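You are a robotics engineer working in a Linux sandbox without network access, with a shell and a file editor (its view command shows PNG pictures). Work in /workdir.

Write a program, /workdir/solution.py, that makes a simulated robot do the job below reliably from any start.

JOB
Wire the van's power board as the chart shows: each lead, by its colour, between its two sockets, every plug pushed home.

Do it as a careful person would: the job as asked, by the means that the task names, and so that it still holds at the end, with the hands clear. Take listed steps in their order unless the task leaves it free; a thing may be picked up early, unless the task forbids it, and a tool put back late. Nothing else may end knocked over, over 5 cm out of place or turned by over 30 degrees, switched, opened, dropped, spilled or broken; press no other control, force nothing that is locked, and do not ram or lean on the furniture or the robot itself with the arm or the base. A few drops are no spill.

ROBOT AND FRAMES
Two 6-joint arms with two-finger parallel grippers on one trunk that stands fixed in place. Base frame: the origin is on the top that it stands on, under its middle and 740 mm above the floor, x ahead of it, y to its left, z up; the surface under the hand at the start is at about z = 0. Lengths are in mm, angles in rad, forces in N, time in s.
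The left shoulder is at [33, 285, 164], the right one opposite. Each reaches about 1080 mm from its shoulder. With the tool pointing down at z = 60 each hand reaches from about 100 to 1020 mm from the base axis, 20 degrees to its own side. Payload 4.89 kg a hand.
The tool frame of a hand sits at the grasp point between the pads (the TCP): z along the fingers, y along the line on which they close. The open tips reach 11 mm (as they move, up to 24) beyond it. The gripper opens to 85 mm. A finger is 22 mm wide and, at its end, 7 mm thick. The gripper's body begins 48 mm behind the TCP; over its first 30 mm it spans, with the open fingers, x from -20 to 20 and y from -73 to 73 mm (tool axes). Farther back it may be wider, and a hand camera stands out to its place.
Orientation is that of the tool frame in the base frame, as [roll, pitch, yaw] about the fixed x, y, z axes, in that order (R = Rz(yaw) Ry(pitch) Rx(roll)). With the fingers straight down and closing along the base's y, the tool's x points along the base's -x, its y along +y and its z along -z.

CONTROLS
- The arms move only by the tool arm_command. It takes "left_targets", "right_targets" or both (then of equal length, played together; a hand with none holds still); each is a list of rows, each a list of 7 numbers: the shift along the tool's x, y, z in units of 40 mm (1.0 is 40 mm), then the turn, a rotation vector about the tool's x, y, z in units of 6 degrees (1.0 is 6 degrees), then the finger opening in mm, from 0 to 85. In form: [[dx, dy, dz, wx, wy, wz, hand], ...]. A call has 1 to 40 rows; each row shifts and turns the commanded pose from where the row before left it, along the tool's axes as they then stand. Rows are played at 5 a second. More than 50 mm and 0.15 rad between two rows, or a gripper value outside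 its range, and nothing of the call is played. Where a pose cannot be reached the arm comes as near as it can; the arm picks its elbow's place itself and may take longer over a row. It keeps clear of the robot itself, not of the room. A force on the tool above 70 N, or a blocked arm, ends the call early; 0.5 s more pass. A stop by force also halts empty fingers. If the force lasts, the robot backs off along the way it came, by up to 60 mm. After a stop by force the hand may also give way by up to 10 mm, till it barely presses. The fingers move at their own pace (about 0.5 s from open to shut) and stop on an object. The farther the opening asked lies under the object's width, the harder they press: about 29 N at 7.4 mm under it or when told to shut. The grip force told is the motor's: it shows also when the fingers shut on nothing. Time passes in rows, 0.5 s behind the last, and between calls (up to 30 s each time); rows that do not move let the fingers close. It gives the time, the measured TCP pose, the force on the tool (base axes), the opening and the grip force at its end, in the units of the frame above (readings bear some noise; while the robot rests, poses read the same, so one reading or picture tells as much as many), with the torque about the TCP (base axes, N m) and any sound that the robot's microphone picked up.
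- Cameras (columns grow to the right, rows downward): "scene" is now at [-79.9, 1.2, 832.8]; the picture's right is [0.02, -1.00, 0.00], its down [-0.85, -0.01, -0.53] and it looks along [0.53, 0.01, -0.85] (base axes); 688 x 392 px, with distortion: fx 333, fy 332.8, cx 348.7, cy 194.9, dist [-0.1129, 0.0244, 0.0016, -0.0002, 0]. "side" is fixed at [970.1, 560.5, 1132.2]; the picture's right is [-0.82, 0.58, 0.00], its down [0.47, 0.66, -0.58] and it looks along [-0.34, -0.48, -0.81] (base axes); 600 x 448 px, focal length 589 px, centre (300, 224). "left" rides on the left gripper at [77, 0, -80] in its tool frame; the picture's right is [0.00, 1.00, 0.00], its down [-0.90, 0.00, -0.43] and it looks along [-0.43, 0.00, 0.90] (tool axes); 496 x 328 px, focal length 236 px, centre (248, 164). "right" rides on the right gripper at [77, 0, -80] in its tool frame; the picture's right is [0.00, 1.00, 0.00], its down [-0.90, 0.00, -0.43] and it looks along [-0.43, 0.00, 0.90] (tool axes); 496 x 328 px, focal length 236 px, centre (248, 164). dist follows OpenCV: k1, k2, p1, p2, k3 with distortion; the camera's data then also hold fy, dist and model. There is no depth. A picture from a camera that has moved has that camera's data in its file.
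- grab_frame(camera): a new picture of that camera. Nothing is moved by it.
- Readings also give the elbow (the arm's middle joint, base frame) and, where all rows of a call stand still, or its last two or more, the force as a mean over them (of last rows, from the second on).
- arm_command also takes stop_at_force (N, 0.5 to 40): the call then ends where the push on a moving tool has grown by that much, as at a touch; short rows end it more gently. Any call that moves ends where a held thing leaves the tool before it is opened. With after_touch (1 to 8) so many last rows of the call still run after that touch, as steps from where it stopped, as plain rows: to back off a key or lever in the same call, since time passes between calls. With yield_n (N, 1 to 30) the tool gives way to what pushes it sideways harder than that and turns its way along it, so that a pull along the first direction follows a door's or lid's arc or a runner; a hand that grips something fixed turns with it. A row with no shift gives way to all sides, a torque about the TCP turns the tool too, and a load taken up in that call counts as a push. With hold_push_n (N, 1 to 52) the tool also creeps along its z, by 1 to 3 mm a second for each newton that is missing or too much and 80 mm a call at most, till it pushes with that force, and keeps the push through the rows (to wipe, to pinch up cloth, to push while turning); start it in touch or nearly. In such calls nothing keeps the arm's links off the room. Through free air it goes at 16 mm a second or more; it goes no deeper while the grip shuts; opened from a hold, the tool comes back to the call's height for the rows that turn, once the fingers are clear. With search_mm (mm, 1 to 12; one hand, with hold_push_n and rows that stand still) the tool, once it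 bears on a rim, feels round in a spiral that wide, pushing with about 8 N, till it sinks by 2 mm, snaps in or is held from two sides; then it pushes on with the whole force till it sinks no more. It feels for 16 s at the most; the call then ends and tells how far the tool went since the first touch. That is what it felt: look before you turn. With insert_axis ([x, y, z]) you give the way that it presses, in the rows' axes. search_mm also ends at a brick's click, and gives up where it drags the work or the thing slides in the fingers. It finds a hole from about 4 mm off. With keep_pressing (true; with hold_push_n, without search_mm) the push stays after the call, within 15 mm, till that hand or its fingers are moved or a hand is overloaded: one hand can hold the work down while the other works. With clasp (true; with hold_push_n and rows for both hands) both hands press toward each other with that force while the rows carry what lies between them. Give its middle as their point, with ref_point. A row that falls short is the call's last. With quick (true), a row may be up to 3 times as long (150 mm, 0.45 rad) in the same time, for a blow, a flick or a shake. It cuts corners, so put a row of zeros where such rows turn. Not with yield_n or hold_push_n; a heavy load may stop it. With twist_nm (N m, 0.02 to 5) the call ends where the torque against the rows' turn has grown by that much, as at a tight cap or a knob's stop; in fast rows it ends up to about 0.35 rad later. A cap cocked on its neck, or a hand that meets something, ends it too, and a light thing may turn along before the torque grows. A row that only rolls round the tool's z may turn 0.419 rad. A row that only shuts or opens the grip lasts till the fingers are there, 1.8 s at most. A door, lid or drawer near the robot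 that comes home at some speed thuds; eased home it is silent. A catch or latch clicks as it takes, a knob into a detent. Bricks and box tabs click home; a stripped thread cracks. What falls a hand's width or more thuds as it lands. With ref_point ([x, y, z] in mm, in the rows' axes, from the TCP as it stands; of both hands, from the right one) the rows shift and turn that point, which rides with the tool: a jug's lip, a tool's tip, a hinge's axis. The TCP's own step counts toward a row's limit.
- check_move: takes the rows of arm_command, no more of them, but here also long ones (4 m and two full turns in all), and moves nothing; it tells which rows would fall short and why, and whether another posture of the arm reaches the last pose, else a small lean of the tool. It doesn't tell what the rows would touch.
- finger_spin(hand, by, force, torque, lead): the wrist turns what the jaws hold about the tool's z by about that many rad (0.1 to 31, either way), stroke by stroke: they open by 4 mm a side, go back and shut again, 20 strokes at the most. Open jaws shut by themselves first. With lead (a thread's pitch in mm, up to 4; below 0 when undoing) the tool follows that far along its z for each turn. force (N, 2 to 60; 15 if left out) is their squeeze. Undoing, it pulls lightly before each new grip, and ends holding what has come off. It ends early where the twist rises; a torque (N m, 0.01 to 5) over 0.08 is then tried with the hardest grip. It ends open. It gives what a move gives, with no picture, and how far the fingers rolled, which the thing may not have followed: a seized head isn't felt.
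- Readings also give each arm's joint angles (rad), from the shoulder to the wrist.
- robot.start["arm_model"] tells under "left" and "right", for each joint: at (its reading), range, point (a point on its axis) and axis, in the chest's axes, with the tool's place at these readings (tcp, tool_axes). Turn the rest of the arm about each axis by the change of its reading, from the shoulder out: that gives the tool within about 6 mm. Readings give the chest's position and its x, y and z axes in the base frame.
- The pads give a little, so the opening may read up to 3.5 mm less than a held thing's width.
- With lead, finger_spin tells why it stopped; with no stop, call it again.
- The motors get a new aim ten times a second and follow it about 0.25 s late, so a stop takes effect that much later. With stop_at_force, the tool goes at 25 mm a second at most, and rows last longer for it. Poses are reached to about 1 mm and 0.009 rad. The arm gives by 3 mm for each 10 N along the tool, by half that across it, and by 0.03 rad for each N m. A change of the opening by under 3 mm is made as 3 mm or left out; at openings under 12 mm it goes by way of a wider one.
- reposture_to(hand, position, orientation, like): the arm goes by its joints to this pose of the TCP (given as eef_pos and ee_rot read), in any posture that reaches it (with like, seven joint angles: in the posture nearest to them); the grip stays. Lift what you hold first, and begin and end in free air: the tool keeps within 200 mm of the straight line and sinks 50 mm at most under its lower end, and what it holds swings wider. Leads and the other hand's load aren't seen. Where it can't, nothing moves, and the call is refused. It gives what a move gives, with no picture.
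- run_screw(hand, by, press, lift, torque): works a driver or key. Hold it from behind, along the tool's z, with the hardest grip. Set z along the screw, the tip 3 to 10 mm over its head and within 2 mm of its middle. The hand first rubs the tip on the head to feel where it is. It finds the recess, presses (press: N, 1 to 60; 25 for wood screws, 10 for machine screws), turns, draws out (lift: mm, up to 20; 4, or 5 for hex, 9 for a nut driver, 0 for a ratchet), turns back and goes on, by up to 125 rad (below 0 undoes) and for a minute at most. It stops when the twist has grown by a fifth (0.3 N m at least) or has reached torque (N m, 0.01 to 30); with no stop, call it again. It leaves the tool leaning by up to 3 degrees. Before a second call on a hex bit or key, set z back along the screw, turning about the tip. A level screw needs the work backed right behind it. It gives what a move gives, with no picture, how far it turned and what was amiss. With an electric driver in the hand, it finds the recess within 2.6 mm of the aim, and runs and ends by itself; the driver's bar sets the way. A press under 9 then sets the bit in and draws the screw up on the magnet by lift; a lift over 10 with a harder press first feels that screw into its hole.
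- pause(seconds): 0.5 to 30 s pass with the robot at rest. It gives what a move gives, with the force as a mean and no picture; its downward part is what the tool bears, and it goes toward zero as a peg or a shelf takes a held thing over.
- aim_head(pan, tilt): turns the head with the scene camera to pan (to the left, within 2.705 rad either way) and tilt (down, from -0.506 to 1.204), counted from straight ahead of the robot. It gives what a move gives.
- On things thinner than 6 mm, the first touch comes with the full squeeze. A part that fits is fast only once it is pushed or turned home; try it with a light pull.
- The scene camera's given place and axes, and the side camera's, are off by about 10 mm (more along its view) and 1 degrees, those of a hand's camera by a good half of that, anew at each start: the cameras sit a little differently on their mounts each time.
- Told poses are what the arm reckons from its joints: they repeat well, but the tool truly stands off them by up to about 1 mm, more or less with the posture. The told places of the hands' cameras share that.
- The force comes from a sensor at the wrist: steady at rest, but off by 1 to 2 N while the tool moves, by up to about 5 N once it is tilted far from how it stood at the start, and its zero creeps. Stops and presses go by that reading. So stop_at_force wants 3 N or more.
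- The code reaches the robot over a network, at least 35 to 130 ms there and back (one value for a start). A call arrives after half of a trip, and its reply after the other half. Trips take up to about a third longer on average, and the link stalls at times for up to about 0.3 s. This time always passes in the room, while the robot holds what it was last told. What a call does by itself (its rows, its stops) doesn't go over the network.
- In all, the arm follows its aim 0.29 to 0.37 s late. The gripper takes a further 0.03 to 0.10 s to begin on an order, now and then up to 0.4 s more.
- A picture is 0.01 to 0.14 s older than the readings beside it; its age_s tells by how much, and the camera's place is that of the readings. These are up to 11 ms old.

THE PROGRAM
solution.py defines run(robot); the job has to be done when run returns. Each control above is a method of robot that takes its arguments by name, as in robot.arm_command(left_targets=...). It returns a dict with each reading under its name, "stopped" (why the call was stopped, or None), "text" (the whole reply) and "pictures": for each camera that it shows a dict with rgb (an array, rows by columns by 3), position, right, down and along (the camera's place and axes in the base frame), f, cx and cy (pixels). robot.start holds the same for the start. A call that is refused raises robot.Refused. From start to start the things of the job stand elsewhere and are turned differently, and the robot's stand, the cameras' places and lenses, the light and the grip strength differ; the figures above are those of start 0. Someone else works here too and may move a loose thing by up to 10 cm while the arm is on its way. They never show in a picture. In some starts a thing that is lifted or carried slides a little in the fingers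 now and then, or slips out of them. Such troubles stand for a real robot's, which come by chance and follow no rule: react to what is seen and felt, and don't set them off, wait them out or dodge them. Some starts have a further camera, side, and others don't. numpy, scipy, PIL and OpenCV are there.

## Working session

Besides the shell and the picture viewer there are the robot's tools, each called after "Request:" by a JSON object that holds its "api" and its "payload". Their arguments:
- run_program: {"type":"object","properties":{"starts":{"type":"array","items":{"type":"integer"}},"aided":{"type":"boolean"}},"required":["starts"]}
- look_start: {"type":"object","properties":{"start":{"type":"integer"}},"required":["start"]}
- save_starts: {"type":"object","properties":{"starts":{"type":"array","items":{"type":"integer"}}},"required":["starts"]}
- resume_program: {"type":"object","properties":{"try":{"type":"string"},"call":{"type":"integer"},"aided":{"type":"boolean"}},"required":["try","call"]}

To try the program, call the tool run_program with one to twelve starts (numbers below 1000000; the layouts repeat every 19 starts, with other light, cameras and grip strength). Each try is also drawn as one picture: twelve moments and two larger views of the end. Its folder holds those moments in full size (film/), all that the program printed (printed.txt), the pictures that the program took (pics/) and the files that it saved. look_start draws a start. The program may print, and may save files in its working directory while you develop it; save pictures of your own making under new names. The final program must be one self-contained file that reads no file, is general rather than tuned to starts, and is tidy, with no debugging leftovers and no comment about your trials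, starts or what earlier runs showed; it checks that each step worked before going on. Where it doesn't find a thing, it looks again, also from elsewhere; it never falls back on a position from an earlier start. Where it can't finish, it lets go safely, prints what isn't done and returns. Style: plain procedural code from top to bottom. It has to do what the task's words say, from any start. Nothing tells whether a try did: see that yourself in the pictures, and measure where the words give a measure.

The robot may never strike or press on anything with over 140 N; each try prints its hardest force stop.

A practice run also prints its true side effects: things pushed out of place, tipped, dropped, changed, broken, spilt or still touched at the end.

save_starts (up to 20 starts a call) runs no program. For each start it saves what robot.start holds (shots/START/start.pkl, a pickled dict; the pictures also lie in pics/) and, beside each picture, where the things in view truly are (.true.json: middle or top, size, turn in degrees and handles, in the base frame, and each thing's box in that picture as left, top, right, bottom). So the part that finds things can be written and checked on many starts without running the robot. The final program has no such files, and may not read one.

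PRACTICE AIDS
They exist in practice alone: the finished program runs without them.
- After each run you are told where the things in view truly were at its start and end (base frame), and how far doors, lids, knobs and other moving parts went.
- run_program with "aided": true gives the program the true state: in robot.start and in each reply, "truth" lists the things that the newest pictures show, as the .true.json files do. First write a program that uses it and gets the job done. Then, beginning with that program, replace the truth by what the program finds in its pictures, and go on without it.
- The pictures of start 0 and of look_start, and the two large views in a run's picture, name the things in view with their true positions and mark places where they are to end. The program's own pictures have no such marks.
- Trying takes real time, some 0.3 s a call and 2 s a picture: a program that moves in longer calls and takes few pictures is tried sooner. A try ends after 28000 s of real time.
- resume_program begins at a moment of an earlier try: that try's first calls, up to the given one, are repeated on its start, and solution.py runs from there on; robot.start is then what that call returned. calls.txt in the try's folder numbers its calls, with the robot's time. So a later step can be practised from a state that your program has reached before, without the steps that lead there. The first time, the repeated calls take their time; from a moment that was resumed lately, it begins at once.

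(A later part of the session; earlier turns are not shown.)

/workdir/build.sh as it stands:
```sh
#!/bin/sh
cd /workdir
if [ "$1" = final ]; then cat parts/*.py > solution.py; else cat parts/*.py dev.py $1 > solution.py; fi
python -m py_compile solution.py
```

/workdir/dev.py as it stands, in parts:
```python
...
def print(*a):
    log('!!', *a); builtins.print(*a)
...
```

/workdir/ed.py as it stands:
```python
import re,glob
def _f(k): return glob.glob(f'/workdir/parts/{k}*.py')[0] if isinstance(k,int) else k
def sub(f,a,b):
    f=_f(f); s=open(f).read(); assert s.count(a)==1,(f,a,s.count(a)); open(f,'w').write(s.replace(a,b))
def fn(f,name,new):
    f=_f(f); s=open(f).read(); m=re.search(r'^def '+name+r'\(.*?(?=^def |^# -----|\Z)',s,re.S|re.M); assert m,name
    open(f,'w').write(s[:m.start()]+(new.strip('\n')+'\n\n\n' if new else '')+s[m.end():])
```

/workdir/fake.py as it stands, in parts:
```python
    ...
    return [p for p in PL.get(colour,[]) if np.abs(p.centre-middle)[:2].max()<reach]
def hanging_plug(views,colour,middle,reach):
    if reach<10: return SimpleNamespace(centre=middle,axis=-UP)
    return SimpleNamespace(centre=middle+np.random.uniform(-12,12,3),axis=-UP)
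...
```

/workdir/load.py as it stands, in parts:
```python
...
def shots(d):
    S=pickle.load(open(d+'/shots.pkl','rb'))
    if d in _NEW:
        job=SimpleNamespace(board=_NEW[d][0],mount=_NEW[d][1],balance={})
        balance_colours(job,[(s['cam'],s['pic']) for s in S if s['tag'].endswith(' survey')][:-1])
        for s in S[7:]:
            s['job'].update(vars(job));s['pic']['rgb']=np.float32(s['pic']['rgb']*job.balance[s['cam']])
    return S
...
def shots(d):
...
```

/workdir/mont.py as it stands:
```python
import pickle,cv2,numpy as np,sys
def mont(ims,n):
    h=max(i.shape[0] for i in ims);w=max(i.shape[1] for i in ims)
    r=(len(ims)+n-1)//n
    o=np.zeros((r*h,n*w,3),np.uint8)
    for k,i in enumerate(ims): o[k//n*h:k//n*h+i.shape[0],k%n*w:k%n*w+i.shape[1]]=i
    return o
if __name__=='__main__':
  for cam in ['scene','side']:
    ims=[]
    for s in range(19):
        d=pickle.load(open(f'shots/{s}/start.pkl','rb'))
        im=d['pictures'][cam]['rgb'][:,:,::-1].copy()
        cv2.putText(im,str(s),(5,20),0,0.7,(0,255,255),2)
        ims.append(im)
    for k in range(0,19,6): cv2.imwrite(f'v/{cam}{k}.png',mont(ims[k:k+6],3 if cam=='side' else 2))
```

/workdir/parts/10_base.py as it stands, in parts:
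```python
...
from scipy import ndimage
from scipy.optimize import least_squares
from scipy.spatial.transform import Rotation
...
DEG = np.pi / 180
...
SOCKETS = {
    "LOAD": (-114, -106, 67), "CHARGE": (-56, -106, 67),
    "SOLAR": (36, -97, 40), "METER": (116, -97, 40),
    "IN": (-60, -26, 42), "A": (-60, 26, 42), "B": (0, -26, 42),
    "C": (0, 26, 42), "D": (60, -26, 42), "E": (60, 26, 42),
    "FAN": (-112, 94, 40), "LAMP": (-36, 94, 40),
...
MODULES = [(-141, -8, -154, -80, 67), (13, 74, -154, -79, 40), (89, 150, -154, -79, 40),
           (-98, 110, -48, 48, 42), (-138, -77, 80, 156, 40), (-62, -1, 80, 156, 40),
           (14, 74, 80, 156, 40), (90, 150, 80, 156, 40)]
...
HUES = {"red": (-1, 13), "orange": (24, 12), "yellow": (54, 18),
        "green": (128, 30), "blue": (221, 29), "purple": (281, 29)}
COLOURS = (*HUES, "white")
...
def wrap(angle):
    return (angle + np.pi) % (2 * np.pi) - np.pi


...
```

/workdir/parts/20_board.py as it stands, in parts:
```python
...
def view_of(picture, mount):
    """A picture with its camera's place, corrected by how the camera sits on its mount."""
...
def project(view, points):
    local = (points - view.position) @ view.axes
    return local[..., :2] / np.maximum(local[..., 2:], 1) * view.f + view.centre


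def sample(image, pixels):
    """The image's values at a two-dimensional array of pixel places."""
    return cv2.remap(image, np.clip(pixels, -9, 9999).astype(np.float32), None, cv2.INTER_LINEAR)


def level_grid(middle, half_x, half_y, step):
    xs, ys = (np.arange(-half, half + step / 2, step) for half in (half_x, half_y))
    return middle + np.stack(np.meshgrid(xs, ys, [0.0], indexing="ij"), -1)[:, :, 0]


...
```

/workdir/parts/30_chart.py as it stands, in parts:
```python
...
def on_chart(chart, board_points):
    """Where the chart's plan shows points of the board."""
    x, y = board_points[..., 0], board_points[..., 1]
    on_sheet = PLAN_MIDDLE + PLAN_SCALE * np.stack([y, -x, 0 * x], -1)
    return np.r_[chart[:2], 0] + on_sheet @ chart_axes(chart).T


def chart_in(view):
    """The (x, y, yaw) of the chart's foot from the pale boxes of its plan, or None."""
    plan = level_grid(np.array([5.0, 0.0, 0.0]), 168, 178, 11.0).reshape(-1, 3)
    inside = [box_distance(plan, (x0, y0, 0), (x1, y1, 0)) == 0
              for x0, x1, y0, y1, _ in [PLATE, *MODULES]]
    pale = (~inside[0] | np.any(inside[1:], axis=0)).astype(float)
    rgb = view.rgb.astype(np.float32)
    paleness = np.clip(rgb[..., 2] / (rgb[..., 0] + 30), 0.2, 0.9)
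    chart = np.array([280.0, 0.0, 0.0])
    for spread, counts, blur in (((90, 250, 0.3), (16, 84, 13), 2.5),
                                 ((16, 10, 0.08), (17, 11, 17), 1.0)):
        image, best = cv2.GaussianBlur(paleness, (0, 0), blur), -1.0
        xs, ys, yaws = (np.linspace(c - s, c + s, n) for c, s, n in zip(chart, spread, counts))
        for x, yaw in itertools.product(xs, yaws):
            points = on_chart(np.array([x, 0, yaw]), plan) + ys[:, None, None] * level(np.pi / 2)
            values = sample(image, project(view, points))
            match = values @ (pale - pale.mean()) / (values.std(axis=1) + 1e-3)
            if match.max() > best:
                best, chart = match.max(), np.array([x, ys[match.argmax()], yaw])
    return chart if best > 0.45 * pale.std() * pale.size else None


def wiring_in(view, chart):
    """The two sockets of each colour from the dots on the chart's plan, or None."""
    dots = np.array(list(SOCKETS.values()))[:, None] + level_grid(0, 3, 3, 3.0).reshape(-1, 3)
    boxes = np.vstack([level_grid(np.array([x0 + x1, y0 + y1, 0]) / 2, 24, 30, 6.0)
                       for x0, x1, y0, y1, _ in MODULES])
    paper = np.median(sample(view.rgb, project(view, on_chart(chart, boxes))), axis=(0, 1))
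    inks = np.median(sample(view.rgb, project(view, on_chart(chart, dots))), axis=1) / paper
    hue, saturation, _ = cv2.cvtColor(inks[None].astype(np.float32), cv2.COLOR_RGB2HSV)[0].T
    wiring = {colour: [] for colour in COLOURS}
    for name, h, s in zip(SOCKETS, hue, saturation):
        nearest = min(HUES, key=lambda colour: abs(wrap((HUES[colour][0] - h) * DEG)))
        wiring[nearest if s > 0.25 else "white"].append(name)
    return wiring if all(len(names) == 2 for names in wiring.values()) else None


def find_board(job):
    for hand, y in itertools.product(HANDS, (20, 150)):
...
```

View /workdir/v/a.png

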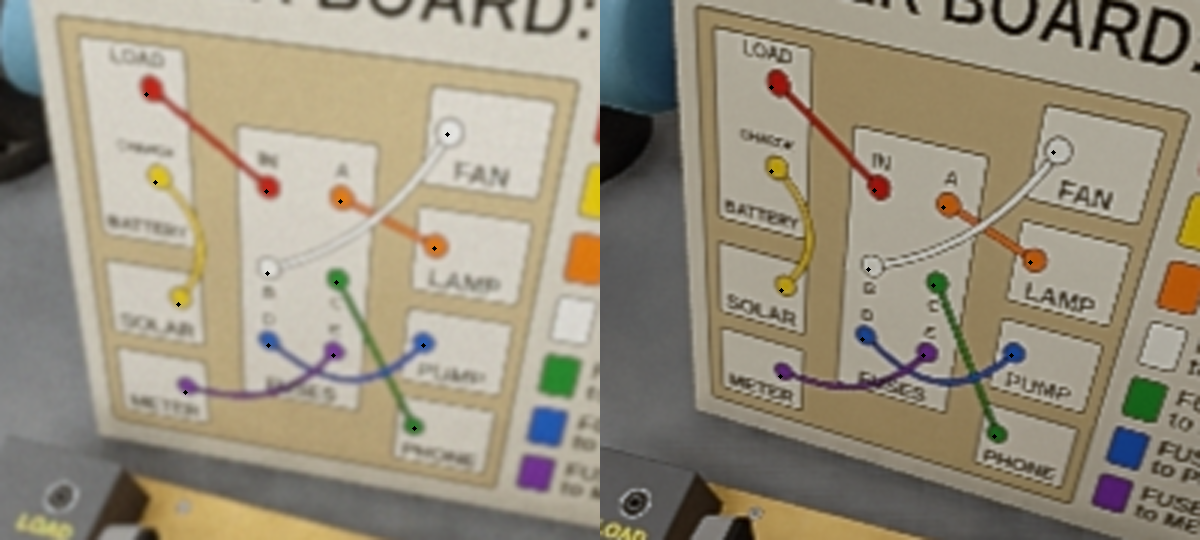

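```bash
cd /workdir && cat > e.py <<'E'
exec(open('ed.py').read())
sub(1,'import least_squares','import least_squares, linear_sum_assignment')
fn(3,'wiring_in','''
def wiring_in(view, chart):
    """The two sockets of each colour from the dots on the chart's plan, or None."""
    rgb = cv2.GaussianBlur(view.rgb, (0, 0), 0.8)
    boxes = np.vstack([level_grid(np.array([x0 + x1, y0 + y1, 0]) / 2, 24, 30, 6.0)
                       for x0, x1, y0, y1, _ in MODULES])
    paper = np.median(sample(rgb, project(view, on_chart(chart, boxes))), axis=(0, 1))
    dots = np.array(list(SOCKETS.values())) + level_grid(0, 10, 10, 2.0).reshape(-1, 1, 3)
    inks = cv2.cvtColor(sample(rgb, project(view, on_chart(chart, dots))) / paper, cv2.COLOR_RGB2HSV)
    hue, saturation, _ = inks[np.argmax(inks[..., 1].sum(axis=1))].T
    misfit = np.repeat([np.abs(wrap((middle - hue) * DEG)) + (saturation < 0.2)
                        for middle, _ in HUES.values()] + [1.5 * saturation], 2, axis=0)
    ends, sockets = linear_sum_assignment(misfit)
    pairs = np.array(list(SOCKETS))[sockets].reshape(-1, 2).tolist()
    return dict(zip(COLOURS, pairs)) if misfit[ends, sockets].max() < 25 * DEG else None
''')
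sub(3,'''    rgb = view.rgb.astype(np.float32)
    paleness = np.clip(rgb[..., 2] / (rgb[..., 0] + 30), 0.2, 0.9)''','''    paleness = np.clip(view.rgb[..., 2] / (view.rgb[..., 0] + 30), 0.2, 0.9)''')
E
python e.py; cat > ct.py <<'E'
exec(open('load.py').read())
W=dict(red=['LOAD','IN'],yellow=['CHARGE','SOLAR'],orange=['A','LAMP'],white=['B','FAN'],green=['C','PHONE'],blue=['D','PUMP'],purple=['METER','E'])
_l=linear_sum_assignment;M=[0]
def linear_sum_assignment(m):
    r=_l(m);M[0]=m[r].max()/DEG;return r
for d in sorted(sum((glob.glob(p) for p in sys.argv[1].split()),[])):
    S=shots(d);s=[s for s in S if s['tag'].endswith(' survey')][-1];job=SimpleNamespace(**s['job']);view=view_of(s['pic'],job.mount[s['cam']])
    chart=chart_in(view);w=wiring_in(view,chart) if chart is not None else None
    print(w and all(set(w[c])==set(W[c]) for c in W),round(M[0]),end='; ')
print()
E
(AUG=hi python ct.py 'runs/025* runs/014*' > o1.txt 2>&1 & AUG=lo python ct.py 'runs/025* runs/014*' > o2.txt 2>&1; wait); cat o1.txt o2.txt
sed -i 's/^def hanging_plug(views,colour,middle,reach):/def refine_plug(v,l,c,a,f): return SimpleNamespace(centre=c,axis=a,scores=np.ones(3))\ndef plug_layers(*a): pass\ndef hanging_plug(views,colour,middle,reach=70):/' fake.py; python fake.py 0 13 | cut -c1-400; ./build.sh; cp -r parts parts_026
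```

```text
True 7; True 11; True 10; True 9; True 7; True 11; True 9; True 9; True 9; True 8; True 6; True 8; True 11; True 10; True 11; True 12; True 9; True 9; True 8; True 8; 
True 7; True 11; True 11; True 9; True 7; True 10; True 8; True 10; True 7; True 8; True 7; True 7; True 9; True 8; True 10; True 8; True 8; True 10; True 7; True 8; 
0 -50.0 pu:l60[lE60, rMETER60] gr:r60[rC60, lPHONE60] ye:l60[lSOLAR60, rCHARGE60] or:r60[rA60, lLAMP60] bl:r60[rD60, lPUMP60] wh:l60[rB60, lFAN60] re:l60[lIN60, rLOAD60] sim 473 193 cpu 14
13 -150.0 pu:l60[lE60, rMETER20] gr:r-20[rC60, lPHONE60] ye:l30[lSOLAR60, rCHARGE60] or:l225[rA60, lLAMP60] bl:r-20[rD60, lPUMP60] wh:l60[rB60, lFAN60] re:l60[lIN60, rLOAD80] sim 546 233 cpu 15
```

Request:
{"api": "run_program", "payload": {"starts": [12,13,14,101,108,126,129,142,131,130,133,18], "aided": true}}

```text
start 12: the program ran to its end; ended at 1172 s after 569 calls; force stops 0; side effects: none; picture: runs/029_start12/film.png
truly, at the start (base frame, mm): red lead middle [541.0, 411.0, 3.0]; red plug middle [573.0, 307.0, 7.0], turned 5.0 degrees; red plug middle [529.0, 303.0, 7.0], turned -174.0 degrees; yellow lead middle [373.0, 388.0, 3.0]; yellow plug middle [385.0, 280.0, 7.0], turned 175.0 degrees; yellow plug middle [341.0, 284.0, 7.0], turned -6.0 degrees; orange lead middle [611.0, -325.0, 3.0]; orange plug middle [628.0, -217.0, 7.0], turned -176.0 degrees; orange plug middle [584.0, -220.0, 7.0], turned 2.0 degrees; white lead middle [653.0, 370.0, 3.0]; white plug middle [657.0, 261.0, 7.0], turned -11.0 degrees; white plug middle [613.0, 269.0, 7.0], turned 172.0 degrees; green lead middle [343.0, -286.0, 3.0]; green plug middle [414.0, -204.0, 7.0], turned -30.0 degrees; green plug middle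 [376.0, -182.0, 7.0], turned 152.0 degrees; blue lead middle [479.0, -301.0, 3.0]
truly, at the end (base frame, mm): red lead middle [459.0, -37.0, 103.0]; red plug middle [375.0, -56.0, 82.0], turned 58.0 degrees; red plug middle [429.0, 24.0, 57.0], turned -62.0 degrees; yellow lead middle [440.0, -77.0, 92.0]; yellow plug middle [525.0, -47.0, 55.0], turned -61.0 degrees; yellow plug middle [433.0, -56.0, 82.0], turned 83.0 degrees; orange lead middle [501.0, 105.0, 94.0]; orange plug middle [453.0, 144.0, 55.0], turned 140.0 degrees; orange plug middle [429.0, 76.0, 57.0], turned -121.0 degrees; white lead middle [472.0, 104.0, 123.0]; white plug middle [489.0, 24.0, 57.0], turned 42.0 degrees; white plug middle [377.0, 144.0, 55.0], turned -59.0 degrees; green lead middle [529.0, 149.0, 73.0]; green plug middle [489.0, 76.0, 57.0], turned -141.0 degrees; green plug middle [605.0, 144.0, 55.0], turned 98.0 degrees; blue lead middle [504.0, 112.0, 89.0]
All leads are wired.

start 13: the program ran to its end; ended at 1213 s after 657 calls; force stops 0; side effects: none; picture: runs/029_start13/film.png
truly, at the start (base frame, mm): red lead middle [528.0, 228.0, 3.0]; red plug middle [561.0, 125.0, 7.0], turned 6.0 degrees; red plug middle [517.0, 120.0, 7.0], turned -173.0 degrees; yellow lead middle [309.0, 205.0, 3.0]; yellow plug middle [357.0, 108.0, 7.0], turned -165.0 degrees; yellow plug middle [314.0, 97.0, 7.0], turned 14.0 degrees; orange lead middle [559.0, -518.0, 3.0]; orange plug middle [606.0, -421.0, 7.0], turned 165.0 degrees; orange plug middle [564.0, -408.0, 7.0], turned 173.0 degrees; white lead middle [625.0, 187.0, 3.0]; white plug middle [663.0, 85.0, 7.0], turned 8.0 degrees; white plug middle [619.0, 79.0, 7.0], turned -170.0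 degrees; green lead middle [438.0, -527.0, 4.0]; green plug middle [430.0, -420.0, 7.0], turned -167.0 degrees; green plug middle [389.0, -428.0, 7.0], turned -165.0 degrees; blue lead middle [492.0, -510.0, 4.0]
truly, at the end (base frame, mm): red lead middle [448.0, -247.0, 94.0]; red plug middle [375.0, -256.0, 82.0], turned 74.0 degrees; red plug middle [429.0, -176.0, 57.0], turned -58.0 degrees; yellow lead middle [494.0, -301.0, 84.0]; yellow plug middle [433.0, -256.0, 82.0], turned 42.0 degrees; yellow plug middle [525.0, -247.0, 55.0], turned -83.0 degrees; orange lead middle [391.0, -98.0, 71.0]; orange plug middle [453.0, -56.0, 55.0], turned -128.0 degrees; orange plug middle [429.0, -123.0, 57.0], turned 96.0 degrees; white lead middle [472.0, -95.0, 122.0]; white plug middle [489.0, -176.0, 57.0], turned 49.0 degrees; white plug middle [377.0, -56.0, 55.0], turned -59.0 degrees; green lead middle [584.0, -89.0, 65.0]; green plug middle [605.0, -56.0, 55.0], turned 144.0 degrees; green plug middle [490.0, -123.0, 57.0], turned -53.0 degrees; blue lead middle [551.0, -98.0, 73.0]
All leads are wired.

start 14: the program ran to its end; ended at 1179 s after 597 calls; force stops 0; side effects: none; picture: runs/029_start14/film.png
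truly, at the start (base frame, mm): red lead middle [531.0, 329.0, 3.0]; red plug middle [559.0, 224.0, 7.0], turned 3.0 degrees; red plug middle [515.0, 222.0, 7.0], turned -176.0 degrees; yellow lead middle [360.0, 325.0, 3.0]; yellow plug middle [344.0, 218.0, 7.0], turned 160.0 degrees; yellow plug middle [303.0, 233.0, 7.0], turned -21.0 degrees; orange lead middle [591.0, -334.0, 3.0]; orange plug middle [637.0, -235.0, 7.0], turned 167.0 degrees; orange plug middle [594.0, -225.0, 7.0], turned -14.0 degrees; white lead middle [623.0, 343.0, 3.0]; white plug middle [642.0, 236.0, 7.0], turned -2.0 degrees; white plug middle [598.0, 238.0, 7.0], turned -179.0 degrees; green lead middle [380.0, -331.0, 3.0]; green plug middle [354.0, -226.0, 7.0], turned 25.0 degrees; green plug middle [314.0, -244.0, 7.0], turned -153.0 degrees; blue lead middle [501.0, -375.0, 3.0]
truly, at the end (base frame, mm): red lead middle [454.0, -95.0, 108.0]; red plug middle [376.0, -105.0, 83.0], turned 76.0 degrees; red plug middle [429.0, -26.0, 57.0], turned -79.0 degrees; yellow lead middle [440.0, -124.0, 91.0]; yellow plug middle [525.0, -97.0, 55.0], turned -60.0 degrees; yellow plug middle [434.0, -105.0, 82.0], turned 83.0 degrees; orange lead middle [498.0, 55.0, 75.0]; orange plug middle [453.0, 94.0, 55.0], turned 122.0 degrees; orange plug middle [429.0, 26.0, 57.0], turned -121.0 degrees; white lead middle [405.0, 0.0, 77.0]; white plug middle [377.0, 94.0, 56.0], turned -40.0 degrees; white plug middle [489.0, -26.0, 57.0], turned 81.0 degrees; green lead middle [590.0, 33.0, 77.0]; green plug middle [605.0, 94.0, 55.0], turned 134.0 degrees; green plug middle [489.0, 26.0, 57.0], turned -122.0 degrees; blue lead middle [503.0, 62.0, 88.0]
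All leads are wired.

start 101: the program ran to its end; ended at 1145 s after 582 calls; force stops 0; side effects: none; picture: runs/029_start101/film.png
truly, at the start (base frame, mm): red lead middle [495.0, 391.0, 4.0]; red plug middle [561.0, 302.0, 7.0], turned -155.0 degrees; red plug middle [523.0, 289.0, 7.0], turned -153.0 degrees; yellow lead middle [414.0, 410.0, 5.0]; yellow plug middle [384.0, 306.0, 7.0], turned 153.0 degrees; yellow plug middle [345.0, 326.0, 7.0], turned -29.0 degrees; orange lead middle [622.0, -281.0, 3.0]; orange plug middle [642.0, -174.0, 7.0], turned -179.0 degrees; orange plug middle [598.0, -175.0, 7.0], turned 0.0 degrees; white lead middle [648.0, 398.0, 3.0]; white plug middle [669.0, 291.0, 7.0], turned -2.0 degrees; white plug middle [625.0, 292.0, 7.0], turned -179.0 degrees; green lead middle [353.0, -281.0, 3.0]; green plug middle [416.0, -192.0, 7.0], turned -24.0 degrees; green plug middle [376.0, -174.0, 7.0], turned 158.0 degrees; blue lead middle [483.0, -296.0, 3.0]
truly, at the end (base frame, mm): red lead middle [447.0, -53.0, 94.0]; red plug middle [375.0, -56.0, 82.0], turned 70.0 degrees; red plug middle [429.0, 24.0, 57.0], turned -91.0 degrees; yellow lead middle [492.0, -92.0, 76.0]; yellow plug middle [433.0, -56.0, 82.0], turned 56.0 degrees; yellow plug middle [525.0, -47.0, 55.0], turned -79.0 degrees; orange lead middle [502.0, 105.0, 93.0]; orange plug middle [453.0, 144.0, 55.0], turned 123.0 degrees; orange plug middle [429.0, 76.0, 57.0], turned -121.0 degrees; white lead middle [406.0, 49.0, 77.0]; white plug middle [377.0, 144.0, 55.0], turned -60.0 degrees; white plug middle [489.0, 24.0, 57.0], turned 80.0 degrees; green lead middle [528.0, 149.0, 73.0]; green plug middle [489.0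, 76.0, 57.0], turned -140.0 degrees; green plug middle [605.0, 144.0, 55.0], turned 99.0 degrees; blue lead middle [592.0, 90.0, 71.0]
All leads are wired.

start 108: the program ran to its end; ended at 1364 s after 732 calls; force stops 0; side effects: none; picture: runs/029_start108/film.png
truly, at the start (base frame, mm): red lead middle [528.0, 228.0, 3.0]; red plug middle [561.0, 125.0, 7.0], turned 6.0 degrees; red plug middle [517.0, 120.0, 7.0], turned -173.0 degrees; yellow lead middle [309.0, 205.0, 3.0]; yellow plug middle [357.0, 108.0, 7.0], turned -165.0 degrees; yellow plug middle [314.0, 97.0, 7.0], turned 14.0 degrees; orange lead middle [559.0, -518.0, 3.0]; orange plug middle [606.0, -421.0, 7.0], turned 165.0 degrees; orange plug middle [564.0, -408.0, 7.0], turned 173.0 degrees; white lead middle [625.0, 187.0, 3.0]; white plug middle [663.0, 85.0, 7.0], turned 8.0 degrees; white plug middle [619.0, 79.0, 7.0], turned -170.0 degrees; green lead middle [438.0, -527.0, 4.0]; green plug middle [430.0, -420.0, 7.0], turned -167.0 degrees; green plug middle [389.0, -428.0, 7.0], turned -165.0 degrees; blue lead middle [492.0, -510.0, 4.0]
truly, at the end (base frame, mm): red lead middle [448.0, -247.0, 91.0]; red plug middle [375.0, -255.0, 82.0], turned 76.0 degrees; red plug middle [429.0, -176.0, 57.0], turned -58.0 degrees; yellow lead middle [478.0, -293.0, 75.0]; yellow plug middle [433.0, -256.0, 83.0], turned 52.0 degrees; yellow plug middle [525.0, -247.0, 55.0], turned -173.0 degrees; orange lead middle [397.0, -95.0, 65.0]; orange plug middle [453.0, -56.0, 55.0], turned -129.0 degrees; orange plug middle [430.0, -123.0, 57.0], turned 98.0 degrees; white lead middle [403.0, -150.0, 76.0]; white plug middle [377.0, -56.0, 55.0], turned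 -60.0 degrees; white plug middle [489.0, -176.0, 57.0], turned 83.0 degrees; green lead middle [528.0, -55.0, 75.0]; green plug middle [489.0, -123.0, 57.0], turned 174.0 degrees; green plug middle [605.0, -56.0, 55.0], turned 99.0 degrees; blue lead middle [590.0, -95.0, 78.0]
All leads are wired.

start 126: the program ran to its end; ended at 1345 s after 684 calls; force stops 0; side effects: none; picture: runs/029_start126/film.png
truly, at the start (base frame, mm): red lead middle [541.0, 411.0, 3.0]; red plug middle [573.0, 307.0, 7.0], turned 5.0 degrees; red plug middle [529.0, 303.0, 7.0], turned -174.0 degrees; yellow lead middle [373.0, 388.0, 3.0]; yellow plug middle [385.0, 280.0, 7.0], turned 175.0 degrees; yellow plug middle [341.0, 284.0, 7.0], turned -6.0 degrees; orange lead middle [611.0, -325.0, 3.0]; orange plug middle [628.0, -217.0, 7.0], turned -176.0 degrees; orange plug middle [584.0, -220.0, 7.0], turned 2.0 degrees; white lead middle [653.0, 370.0, 3.0]; white plug middle [657.0, 261.0, 7.0], turned -11.0 degrees; white plug middle [613.0, 269.0, 7.0], turned 172.0 degrees; green lead middle [343.0, -286.0, 3.0]; green plug middle [414.0, -204.0, 7.0], turned -30.0 degrees; green plug middle [376.0, -182.0, 7.0], turned 152.0 degrees; blue lead middle [479.0, -301.0, 3.0]
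truly, at the end (base frame, mm): red lead middle [365.0, -14.0, 71.0]; red plug middle [429.0, 24.0, 57.0], turned -60.0 degrees; red plug middle [376.0, -55.0, 82.0], turned 84.0 degrees; yellow lead middle [441.0, -77.0, 92.0]; yellow plug middle [525.0, -47.0, 55.0], turned -60.0 degrees; yellow plug middle [433.0, -56.0, 82.0], turned 83.0 degrees; orange lead middle [397.0, 137.0, 74.0]; orange plug middle [429.0, 76.0, 57.0], turned -123.0 degrees; orange plug middle [453.0, 144.0, 55.0], turned 98.0 degrees; white lead middle [401.0, 49.0, 78.0]; white plug middle [377.0, 144.0, 55.0], turned -60.0 degrees; white plug middle [489.0, 24.0, 57.0], turned 81.0 degrees; green lead middle [589.0, 86.0, 69.0]; green plug middle [605.0, 144.0, 56.0], turned 137.0 degrees; green plug middle [490.0, 76.0, 57.0], turned -90.0 degrees; blue lead middle [503.0, 92.0, 83.0]
All leads are wired.

start 129: the program ran to its end; ended at 1155 s after 587 calls; force stops 0; side effects: none; picture: runs/029_start129/film.png
truly, at the start (base frame, mm): red lead middle [557.0, 307.0, 3.0]; red plug middle [568.0, 199.0, 7.0], turned -6.0 degrees; red plug middle [524.0, 203.0, 7.0], turned 175.0 degrees; yellow lead middle [393.0, 324.0, 3.0]; yellow plug middle [395.0, 214.0, 7.0], turned 173.0 degrees; yellow plug middle [352.0, 224.0, 7.0], turned -11.0 degrees; orange lead middle [657.0, -364.0, 3.0]; orange plug middle [677.0, -258.0, 7.0], turned -179.0 degrees; orange plug middle [633.0, -258.0, 7.0], turned 0.0 degrees; white lead middle [676.0, 308.0, 3.0]; white plug middle [664.0, 200.0, 7.0], turned 162.0 degrees; white plug middle [622.0, 214.0, 7.0], turned 162.0 degrees; green lead middle [369.0, -416.0, 3.0]; green plug middle [409.0, -315.0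, 7.0], turned -10.0 degrees; green plug middle [365.0, -308.0, 7.0], turned 172.0 degrees; blue lead middle [531.0, -410.0, 3.0]
truly, at the end (base frame, mm): red lead middle [366.0, -117.0, 70.0]; red plug middle [429.0, -76.0, 57.0], turned -60.0 degrees; red plug middle [375.0, -155.0, 82.0], turned 83.0 degrees; yellow lead middle [498.0, -199.0, 89.0]; yellow plug middle [433.0, -156.0, 82.0], turned 42.0 degrees; yellow plug middle [525.0, -147.0, 55.0], turned -60.0 degrees; orange lead middle [502.0, 6.0, 92.0]; orange plug middle [453.0, 45.0, 55.0], turned 142.0 degrees; orange plug middle [429.0, -24.0, 57.0], turned -128.0 degrees; white lead middle [466.0, 0.0, 128.0]; white plug middle [489.0, -76.0, 58.0], turned 47.0 degrees; white plug middle [377.0, 44.0, 55.0], turned -78.0 degrees; green lead middle [530.0, 48.0, 74.0]; green plug middle [489.0, -24.0, 57.0], turned -141.0 degrees; green plug middle [605.0, 44.0, 55.0], turned 97.0 degrees; blue lead middle [592.0, -12.0, 69.0]
All leads are wired.

start 142: the program ran to its end; ended at 1149 s after 574 calls; force stops 0; side effects: none; picture: runs/029_start142/film.png
truly, at the start (base frame, mm): red lead middle [506.0, 398.0, 3.0]; red plug middle [561.0, 304.0, 7.0], turned 18.0 degrees; red plug middle [520.0, 289.0, 7.0], turned -161.0 degrees; yellow lead middle [264.0, 372.0, 3.0]; yellow plug middle [313.0, 274.0, 7.0], turned -165.0 degrees; yellow plug middle [270.0, 263.0, 7.0], turned 14.0 degrees; orange lead middle [607.0, -285.0, 3.0]; orange plug middle [640.0, -182.0, 7.0], turned 174.0 degrees; orange plug middle [597.0, -177.0, 7.0], turned -7.0 degrees; white lead middle [614.0, 395.0, 3.0]; white plug middle [653.0, 294.0, 7.0], turned 9.0 degrees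; white plug middle [609.0, 287.0, 7.0], turned -169.0 degrees; green lead middle [415.0, -274.0, 3.0]; green plug middle [421.0, -165.0, 7.0], turned 8.0 degrees; green plug middle [378.0, -171.0, 7.0], turned -170.0 degrees; blue lead middle [503.0, -320.0, 3.0]
truly, at the end (base frame, mm): red lead middle [452.0, -47.0, 96.0]; red plug middle [375.0, -56.0, 82.0], turned 55.0 degrees; red plug middle [429.0, 24.0, 57.0], turned -60.0 degrees; yellow lead middle [490.0, -101.0, 85.0]; yellow plug middle [433.0, -56.0, 82.0], turned 47.0 degrees; yellow plug middle [525.0, -47.0, 55.0], turned -125.0 degrees; orange lead middle [501.0, 105.0, 93.0]; orange plug middle [453.0, 144.0, 55.0], turned 122.0 degrees; orange plug middle [428.0, 76.0, 57.0], turned -122.0 degrees; white lead middle [475.0, 110.0, 113.0]; white plug middle [489.0, 24.0, 57.0], turned 59.0 degrees; white plug middle [377.0, 144.0, 55.0], turned -59.0 degrees; green lead middle [524.0, 152.0, 74.0]; green plug middle [489.0, 76.0, 57.0], turned -119.0 degrees; green plug middle [605.0, 144.0, 55.0], turned 97.0 degrees; blue lead middle [592.0, 90.0, 72.0]
All leads are wired.

start 131: the program ran to its end; ended at 1179 s after 595 calls; force stops 0; side effects: none; picture: runs/029_start131/film.png
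truly, at the start (base frame, mm): red lead middle [537.0, 254.0, 3.0]; red plug middle [570.0, 151.0, 7.0], turned 5.0 degrees; red plug middle [527.0, 146.0, 7.0], turned -173.0 degrees; yellow lead middle [381.0, 264.0, 3.0]; yellow plug middle [375.0, 156.0, 7.0], turned 165.0 degrees; yellow plug middle [332.0, 167.0, 7.0], turned -16.0 degrees; orange lead middle [602.0, -423.0, 3.0]; orange plug middle [652.0, -326.0, 7.0], turned 165.0 degrees; orange plug middle [609.0, -314.0, 7.0], turned -16.0 degrees; white lead middle [677.0, 236.0, 3.0]; white plug middle [665.0, 128.0, 7.0], turned 162.0 degrees; white plug middle [623.0, 142.0, 7.0], turned 162.0 degrees; green lead middle [314.0, -437.0, 3.0]; green plug middle [373.0, -347.0, 7.0], turned -22.0 degrees; green plug middle [332.0, -330.0, 7.0], turned 160.0 degrees; blue lead middle [479.0, -440.0, 3.0]
truly, at the end (base frame, mm): red lead middle [452.0, -198.0, 99.0]; red plug middle [375.0, -206.0, 82.0], turned 57.0 degrees; red plug middle [429.0, -126.0, 57.0], turned -60.0 degrees; yellow lead middle [498.0, -248.0, 84.0]; yellow plug middle [433.0, -206.0, 82.0], turned 34.0 degrees; yellow plug middle [525.0, -197.0, 55.0], turned -60.0 degrees; orange lead middle [476.0, -10.0, 76.0]; orange plug middle [453.0, -6.0, 55.0], turned 53.0 degrees; orange plug middle [429.0, -74.0, 57.0], turned -9.0 degrees; white lead middle [474.0, -41.0, 120.0]; white plug middle [489.0, -126.0, 57.0], turned 42.0 degrees; white plug middle [377.0, -5.0, 55.0], turned -41.0 degrees; green lead middle [521.0, -1.0, 77.0]; green plug middle [489.0, -74.0, 57.0], turned -142.0 degrees; green plug middle [605.0, -6.0, 55.0], turned 47.0 degrees; blue lead middle [486.0, -73.0, 97.0]
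All leads are wired.

start 130: the program ran to its end; ended at 1248 s after 646 calls; force stops 0; side effects: none; picture: runs/029_start130/film.png
truly, at the start (base frame, mm): red lead middle [551.0, 282.0, 3.0]; red plug middle [554.0, 173.0, 7.0], turned -11.0 degrees; red plug middle [510.0, 181.0, 7.0], turned 170.0 degrees; yellow lead middle [241.0, 244.0, 3.0]; yellow plug middle [302.0, 153.0, 7.0], turned -158.0 degrees; yellow plug middle [261.0, 137.0, 7.0], turned 21.0 degrees; orange lead middle [524.0, -396.0, 3.0]; orange plug middle [601.0, -319.0, 7.0], turned 150.0 degrees; orange plug middle [563.0, -294.0, 7.0], turned -35.0 degrees; white lead middle [647.0, 330.0, 3.0]; white plug middle [630.0, 223.0, 7.0], turned -21.0 degrees; white plug middle [589.0, 238.0, 7.0], turned 161.0 degrees; green lead middle [359.0, -411.0, 3.0]; green plug middle [406.0, -313.0, 7.0], turned -14.0 degrees; green plug middle [363.0, -302.0, 7.0], turned 168.0 degrees; blue lead middle [501.0, -442.0, 4.0]
truly, at the end (base frame, mm): red lead middle [367.0, -124.0, 69.0]; red plug middle [429.0, -76.0, 57.0], turned -61.0 degrees; red plug middle [375.0, -156.0, 82.0], turned 103.0 degrees; yellow lead middle [492.0, -206.0, 93.0]; yellow plug middle [433.0, -156.0, 82.0], turned 41.0 degrees; yellow plug middle [525.0, -147.0, 55.0], turned -127.0 degrees; orange lead middle [491.0, 25.0, 80.0]; orange plug middle [453.0, 44.0, 55.0], turned 93.0 degrees; orange plug middle [428.0, -23.0, 58.0], turned -51.0 degrees; white lead middle [406.0, -48.0, 77.0]; white plug middle [377.0, 44.0, 55.0], turned -39.0 degrees; white plug middle [489.0, -76.0, 57.0], turned 82.0 degrees; green lead middle [526.0, 46.0, 72.0]; green plug middle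 [489.0, -24.0, 57.0], turned -143.0 degrees; green plug middle [605.0, 44.0, 55.0], turned 54.0 degrees; blue lead middle [587.0, 6.0, 76.0]
All leads are wired.

start 133: the program ran to its end; ended at 1201 s after 627 calls; force stops 0; side effects: none; picture: runs/029_start133/film.png
truly, at the start (base frame, mm): red lead middle [526.0, 311.0, 3.0]; red plug middle [566.0, 210.0, 7.0], turned 9.0 degrees; red plug middle [522.0, 202.0, 7.0], turned -169.0 degrees; yellow lead middle [375.0, 296.0, 3.0]; yellow plug middle [393.0, 188.0, 7.0], turned 178.0 degrees; yellow plug middle [349.0, 190.0, 7.0], turned -3.0 degrees; orange lead middle [605.0, -420.0, 3.0]; orange plug middle [609.0, -311.0, 7.0], turned -170.0 degrees; orange plug middle [566.0, -319.0, 7.0], turned 9.0 degrees; white lead middle [637.0, 325.0, 3.0]; white plug middle [663.0, 219.0, 7.0], turned 1.0 degrees; white plug middle [619.0, 218.0, 7.0], turned -176.0 degrees; green lead middle [355.0, -380.0, 3.0]; green plug middle [342.0, -272.0, 7.0], turned 18.0 degrees; green plug middle [300.0, -286.0, 7.0], turned -160.0 degrees; blue lead middle [454.0, -422.0, 3.0]
truly, at the end (base frame, mm): red lead middle [457.0, -145.0, 100.0]; red plug middle [375.0, -156.0, 83.0], turned 34.0 degrees; red plug middle [429.0, -76.0, 58.0], turned -41.0 degrees; yellow lead middle [498.0, -195.0, 82.0]; yellow plug middle [433.0, -156.0, 82.0], turned 43.0 degrees; yellow plug middle [525.0, -146.0, 55.0], turned -59.0 degrees; orange lead middle [394.0, 34.0, 74.0]; orange plug middle [429.0, -24.0, 57.0], turned -120.0 degrees; orange plug middle [453.0, 44.0, 55.0], turned 100.0 degrees; white lead middle [474.0, 11.0, 117.0]; white plug middle [489.0, -75.0, 57.0],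 turned 59.0 degrees; white plug middle [377.0, 45.0, 55.0], turned -55.0 degrees; green lead middle [585.0, -19.0, 73.0]; green plug middle [605.0, 45.0, 55.0], turned 141.0 degrees; green plug middle [489.0, -24.0, 57.0], turned -121.0 degrees; blue lead middle [493.0, -10.0, 88.0]
All leads are wired.

start 18: the program ran to its end; ended at 1183 s after 609 calls; force stops 0; side effects: none; picture: runs/029_start18/film.png
truly, at the start (base frame, mm): red lead middle [567.0, 400.0, 3.0]; red plug middle [557.0, 292.0, 7.0], turned -18.0 degrees; red plug middle [515.0, 305.0, 7.0], turned 164.0 degrees; yellow lead middle [330.0, 368.0, 3.0]; yellow plug middle [354.0, 262.0, 7.0], turned -178.0 degrees; yellow plug middle [310.0, 261.0, 7.0], turned 0.0 degrees; orange lead middle [664.0, -285.0, 3.0]; orange plug middle [622.0, -185.0, 7.0], turned 34.0 degrees; orange plug middle [586.0, -209.0, 7.0], turned 34.0 degrees; white lead middle [657.0, 413.0, 3.0]; white plug middle [651.0, 304.0, 7.0], turned -15.0 degrees; white plug middle [609.0, 315.0, 7.0], turned 167.0 degrees; green lead middle [431.0, -310.0, 3.0]; green plug middle [420.0, -201.0, 7.0], turned 17.0 degrees; green plug middle [378.0, -214.0, 7.0], turned -161.0 degrees; blue lead middle [526.0, -303.0, 3.0]
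truly, at the end (base frame, mm): red lead middle [369.0, -35.0, 72.0]; red plug middle [429.0, 24.0, 57.0], turned -60.0 degrees; red plug middle [375.0, -55.0, 82.0], turned 123.0 degrees; yellow lead middle [441.0, -76.0, 92.0]; yellow plug middle [525.0, -47.0, 55.0], turned -58.0 degrees; yellow plug middle [433.0, -55.0, 83.0], turned 82.0 degrees; orange lead middle [498.0, 110.0, 74.0]; orange plug middle [453.0, 144.0, 55.0], turned 127.0 degrees; orange plug middle [429.0, 76.0, 57.0], turned -91.0 degrees; white lead middle [402.0, 49.0, 79.0]; white plug middle [377.0, 144.0, 55.0], turned -57.0 degrees; white plug middle [489.0, 24.0, 57.0], turned 80.0 degrees; green lead middle [591.0, 84.0, 77.0]; green plug middle [605.0, 144.0, 55.0], turned 129.0 degrees; green plug middle [489.0, 76.0, 57.0], turned -120.0 degrees; blue lead middle [598.0, 88.0, 90.0]
All leads are wired.
```

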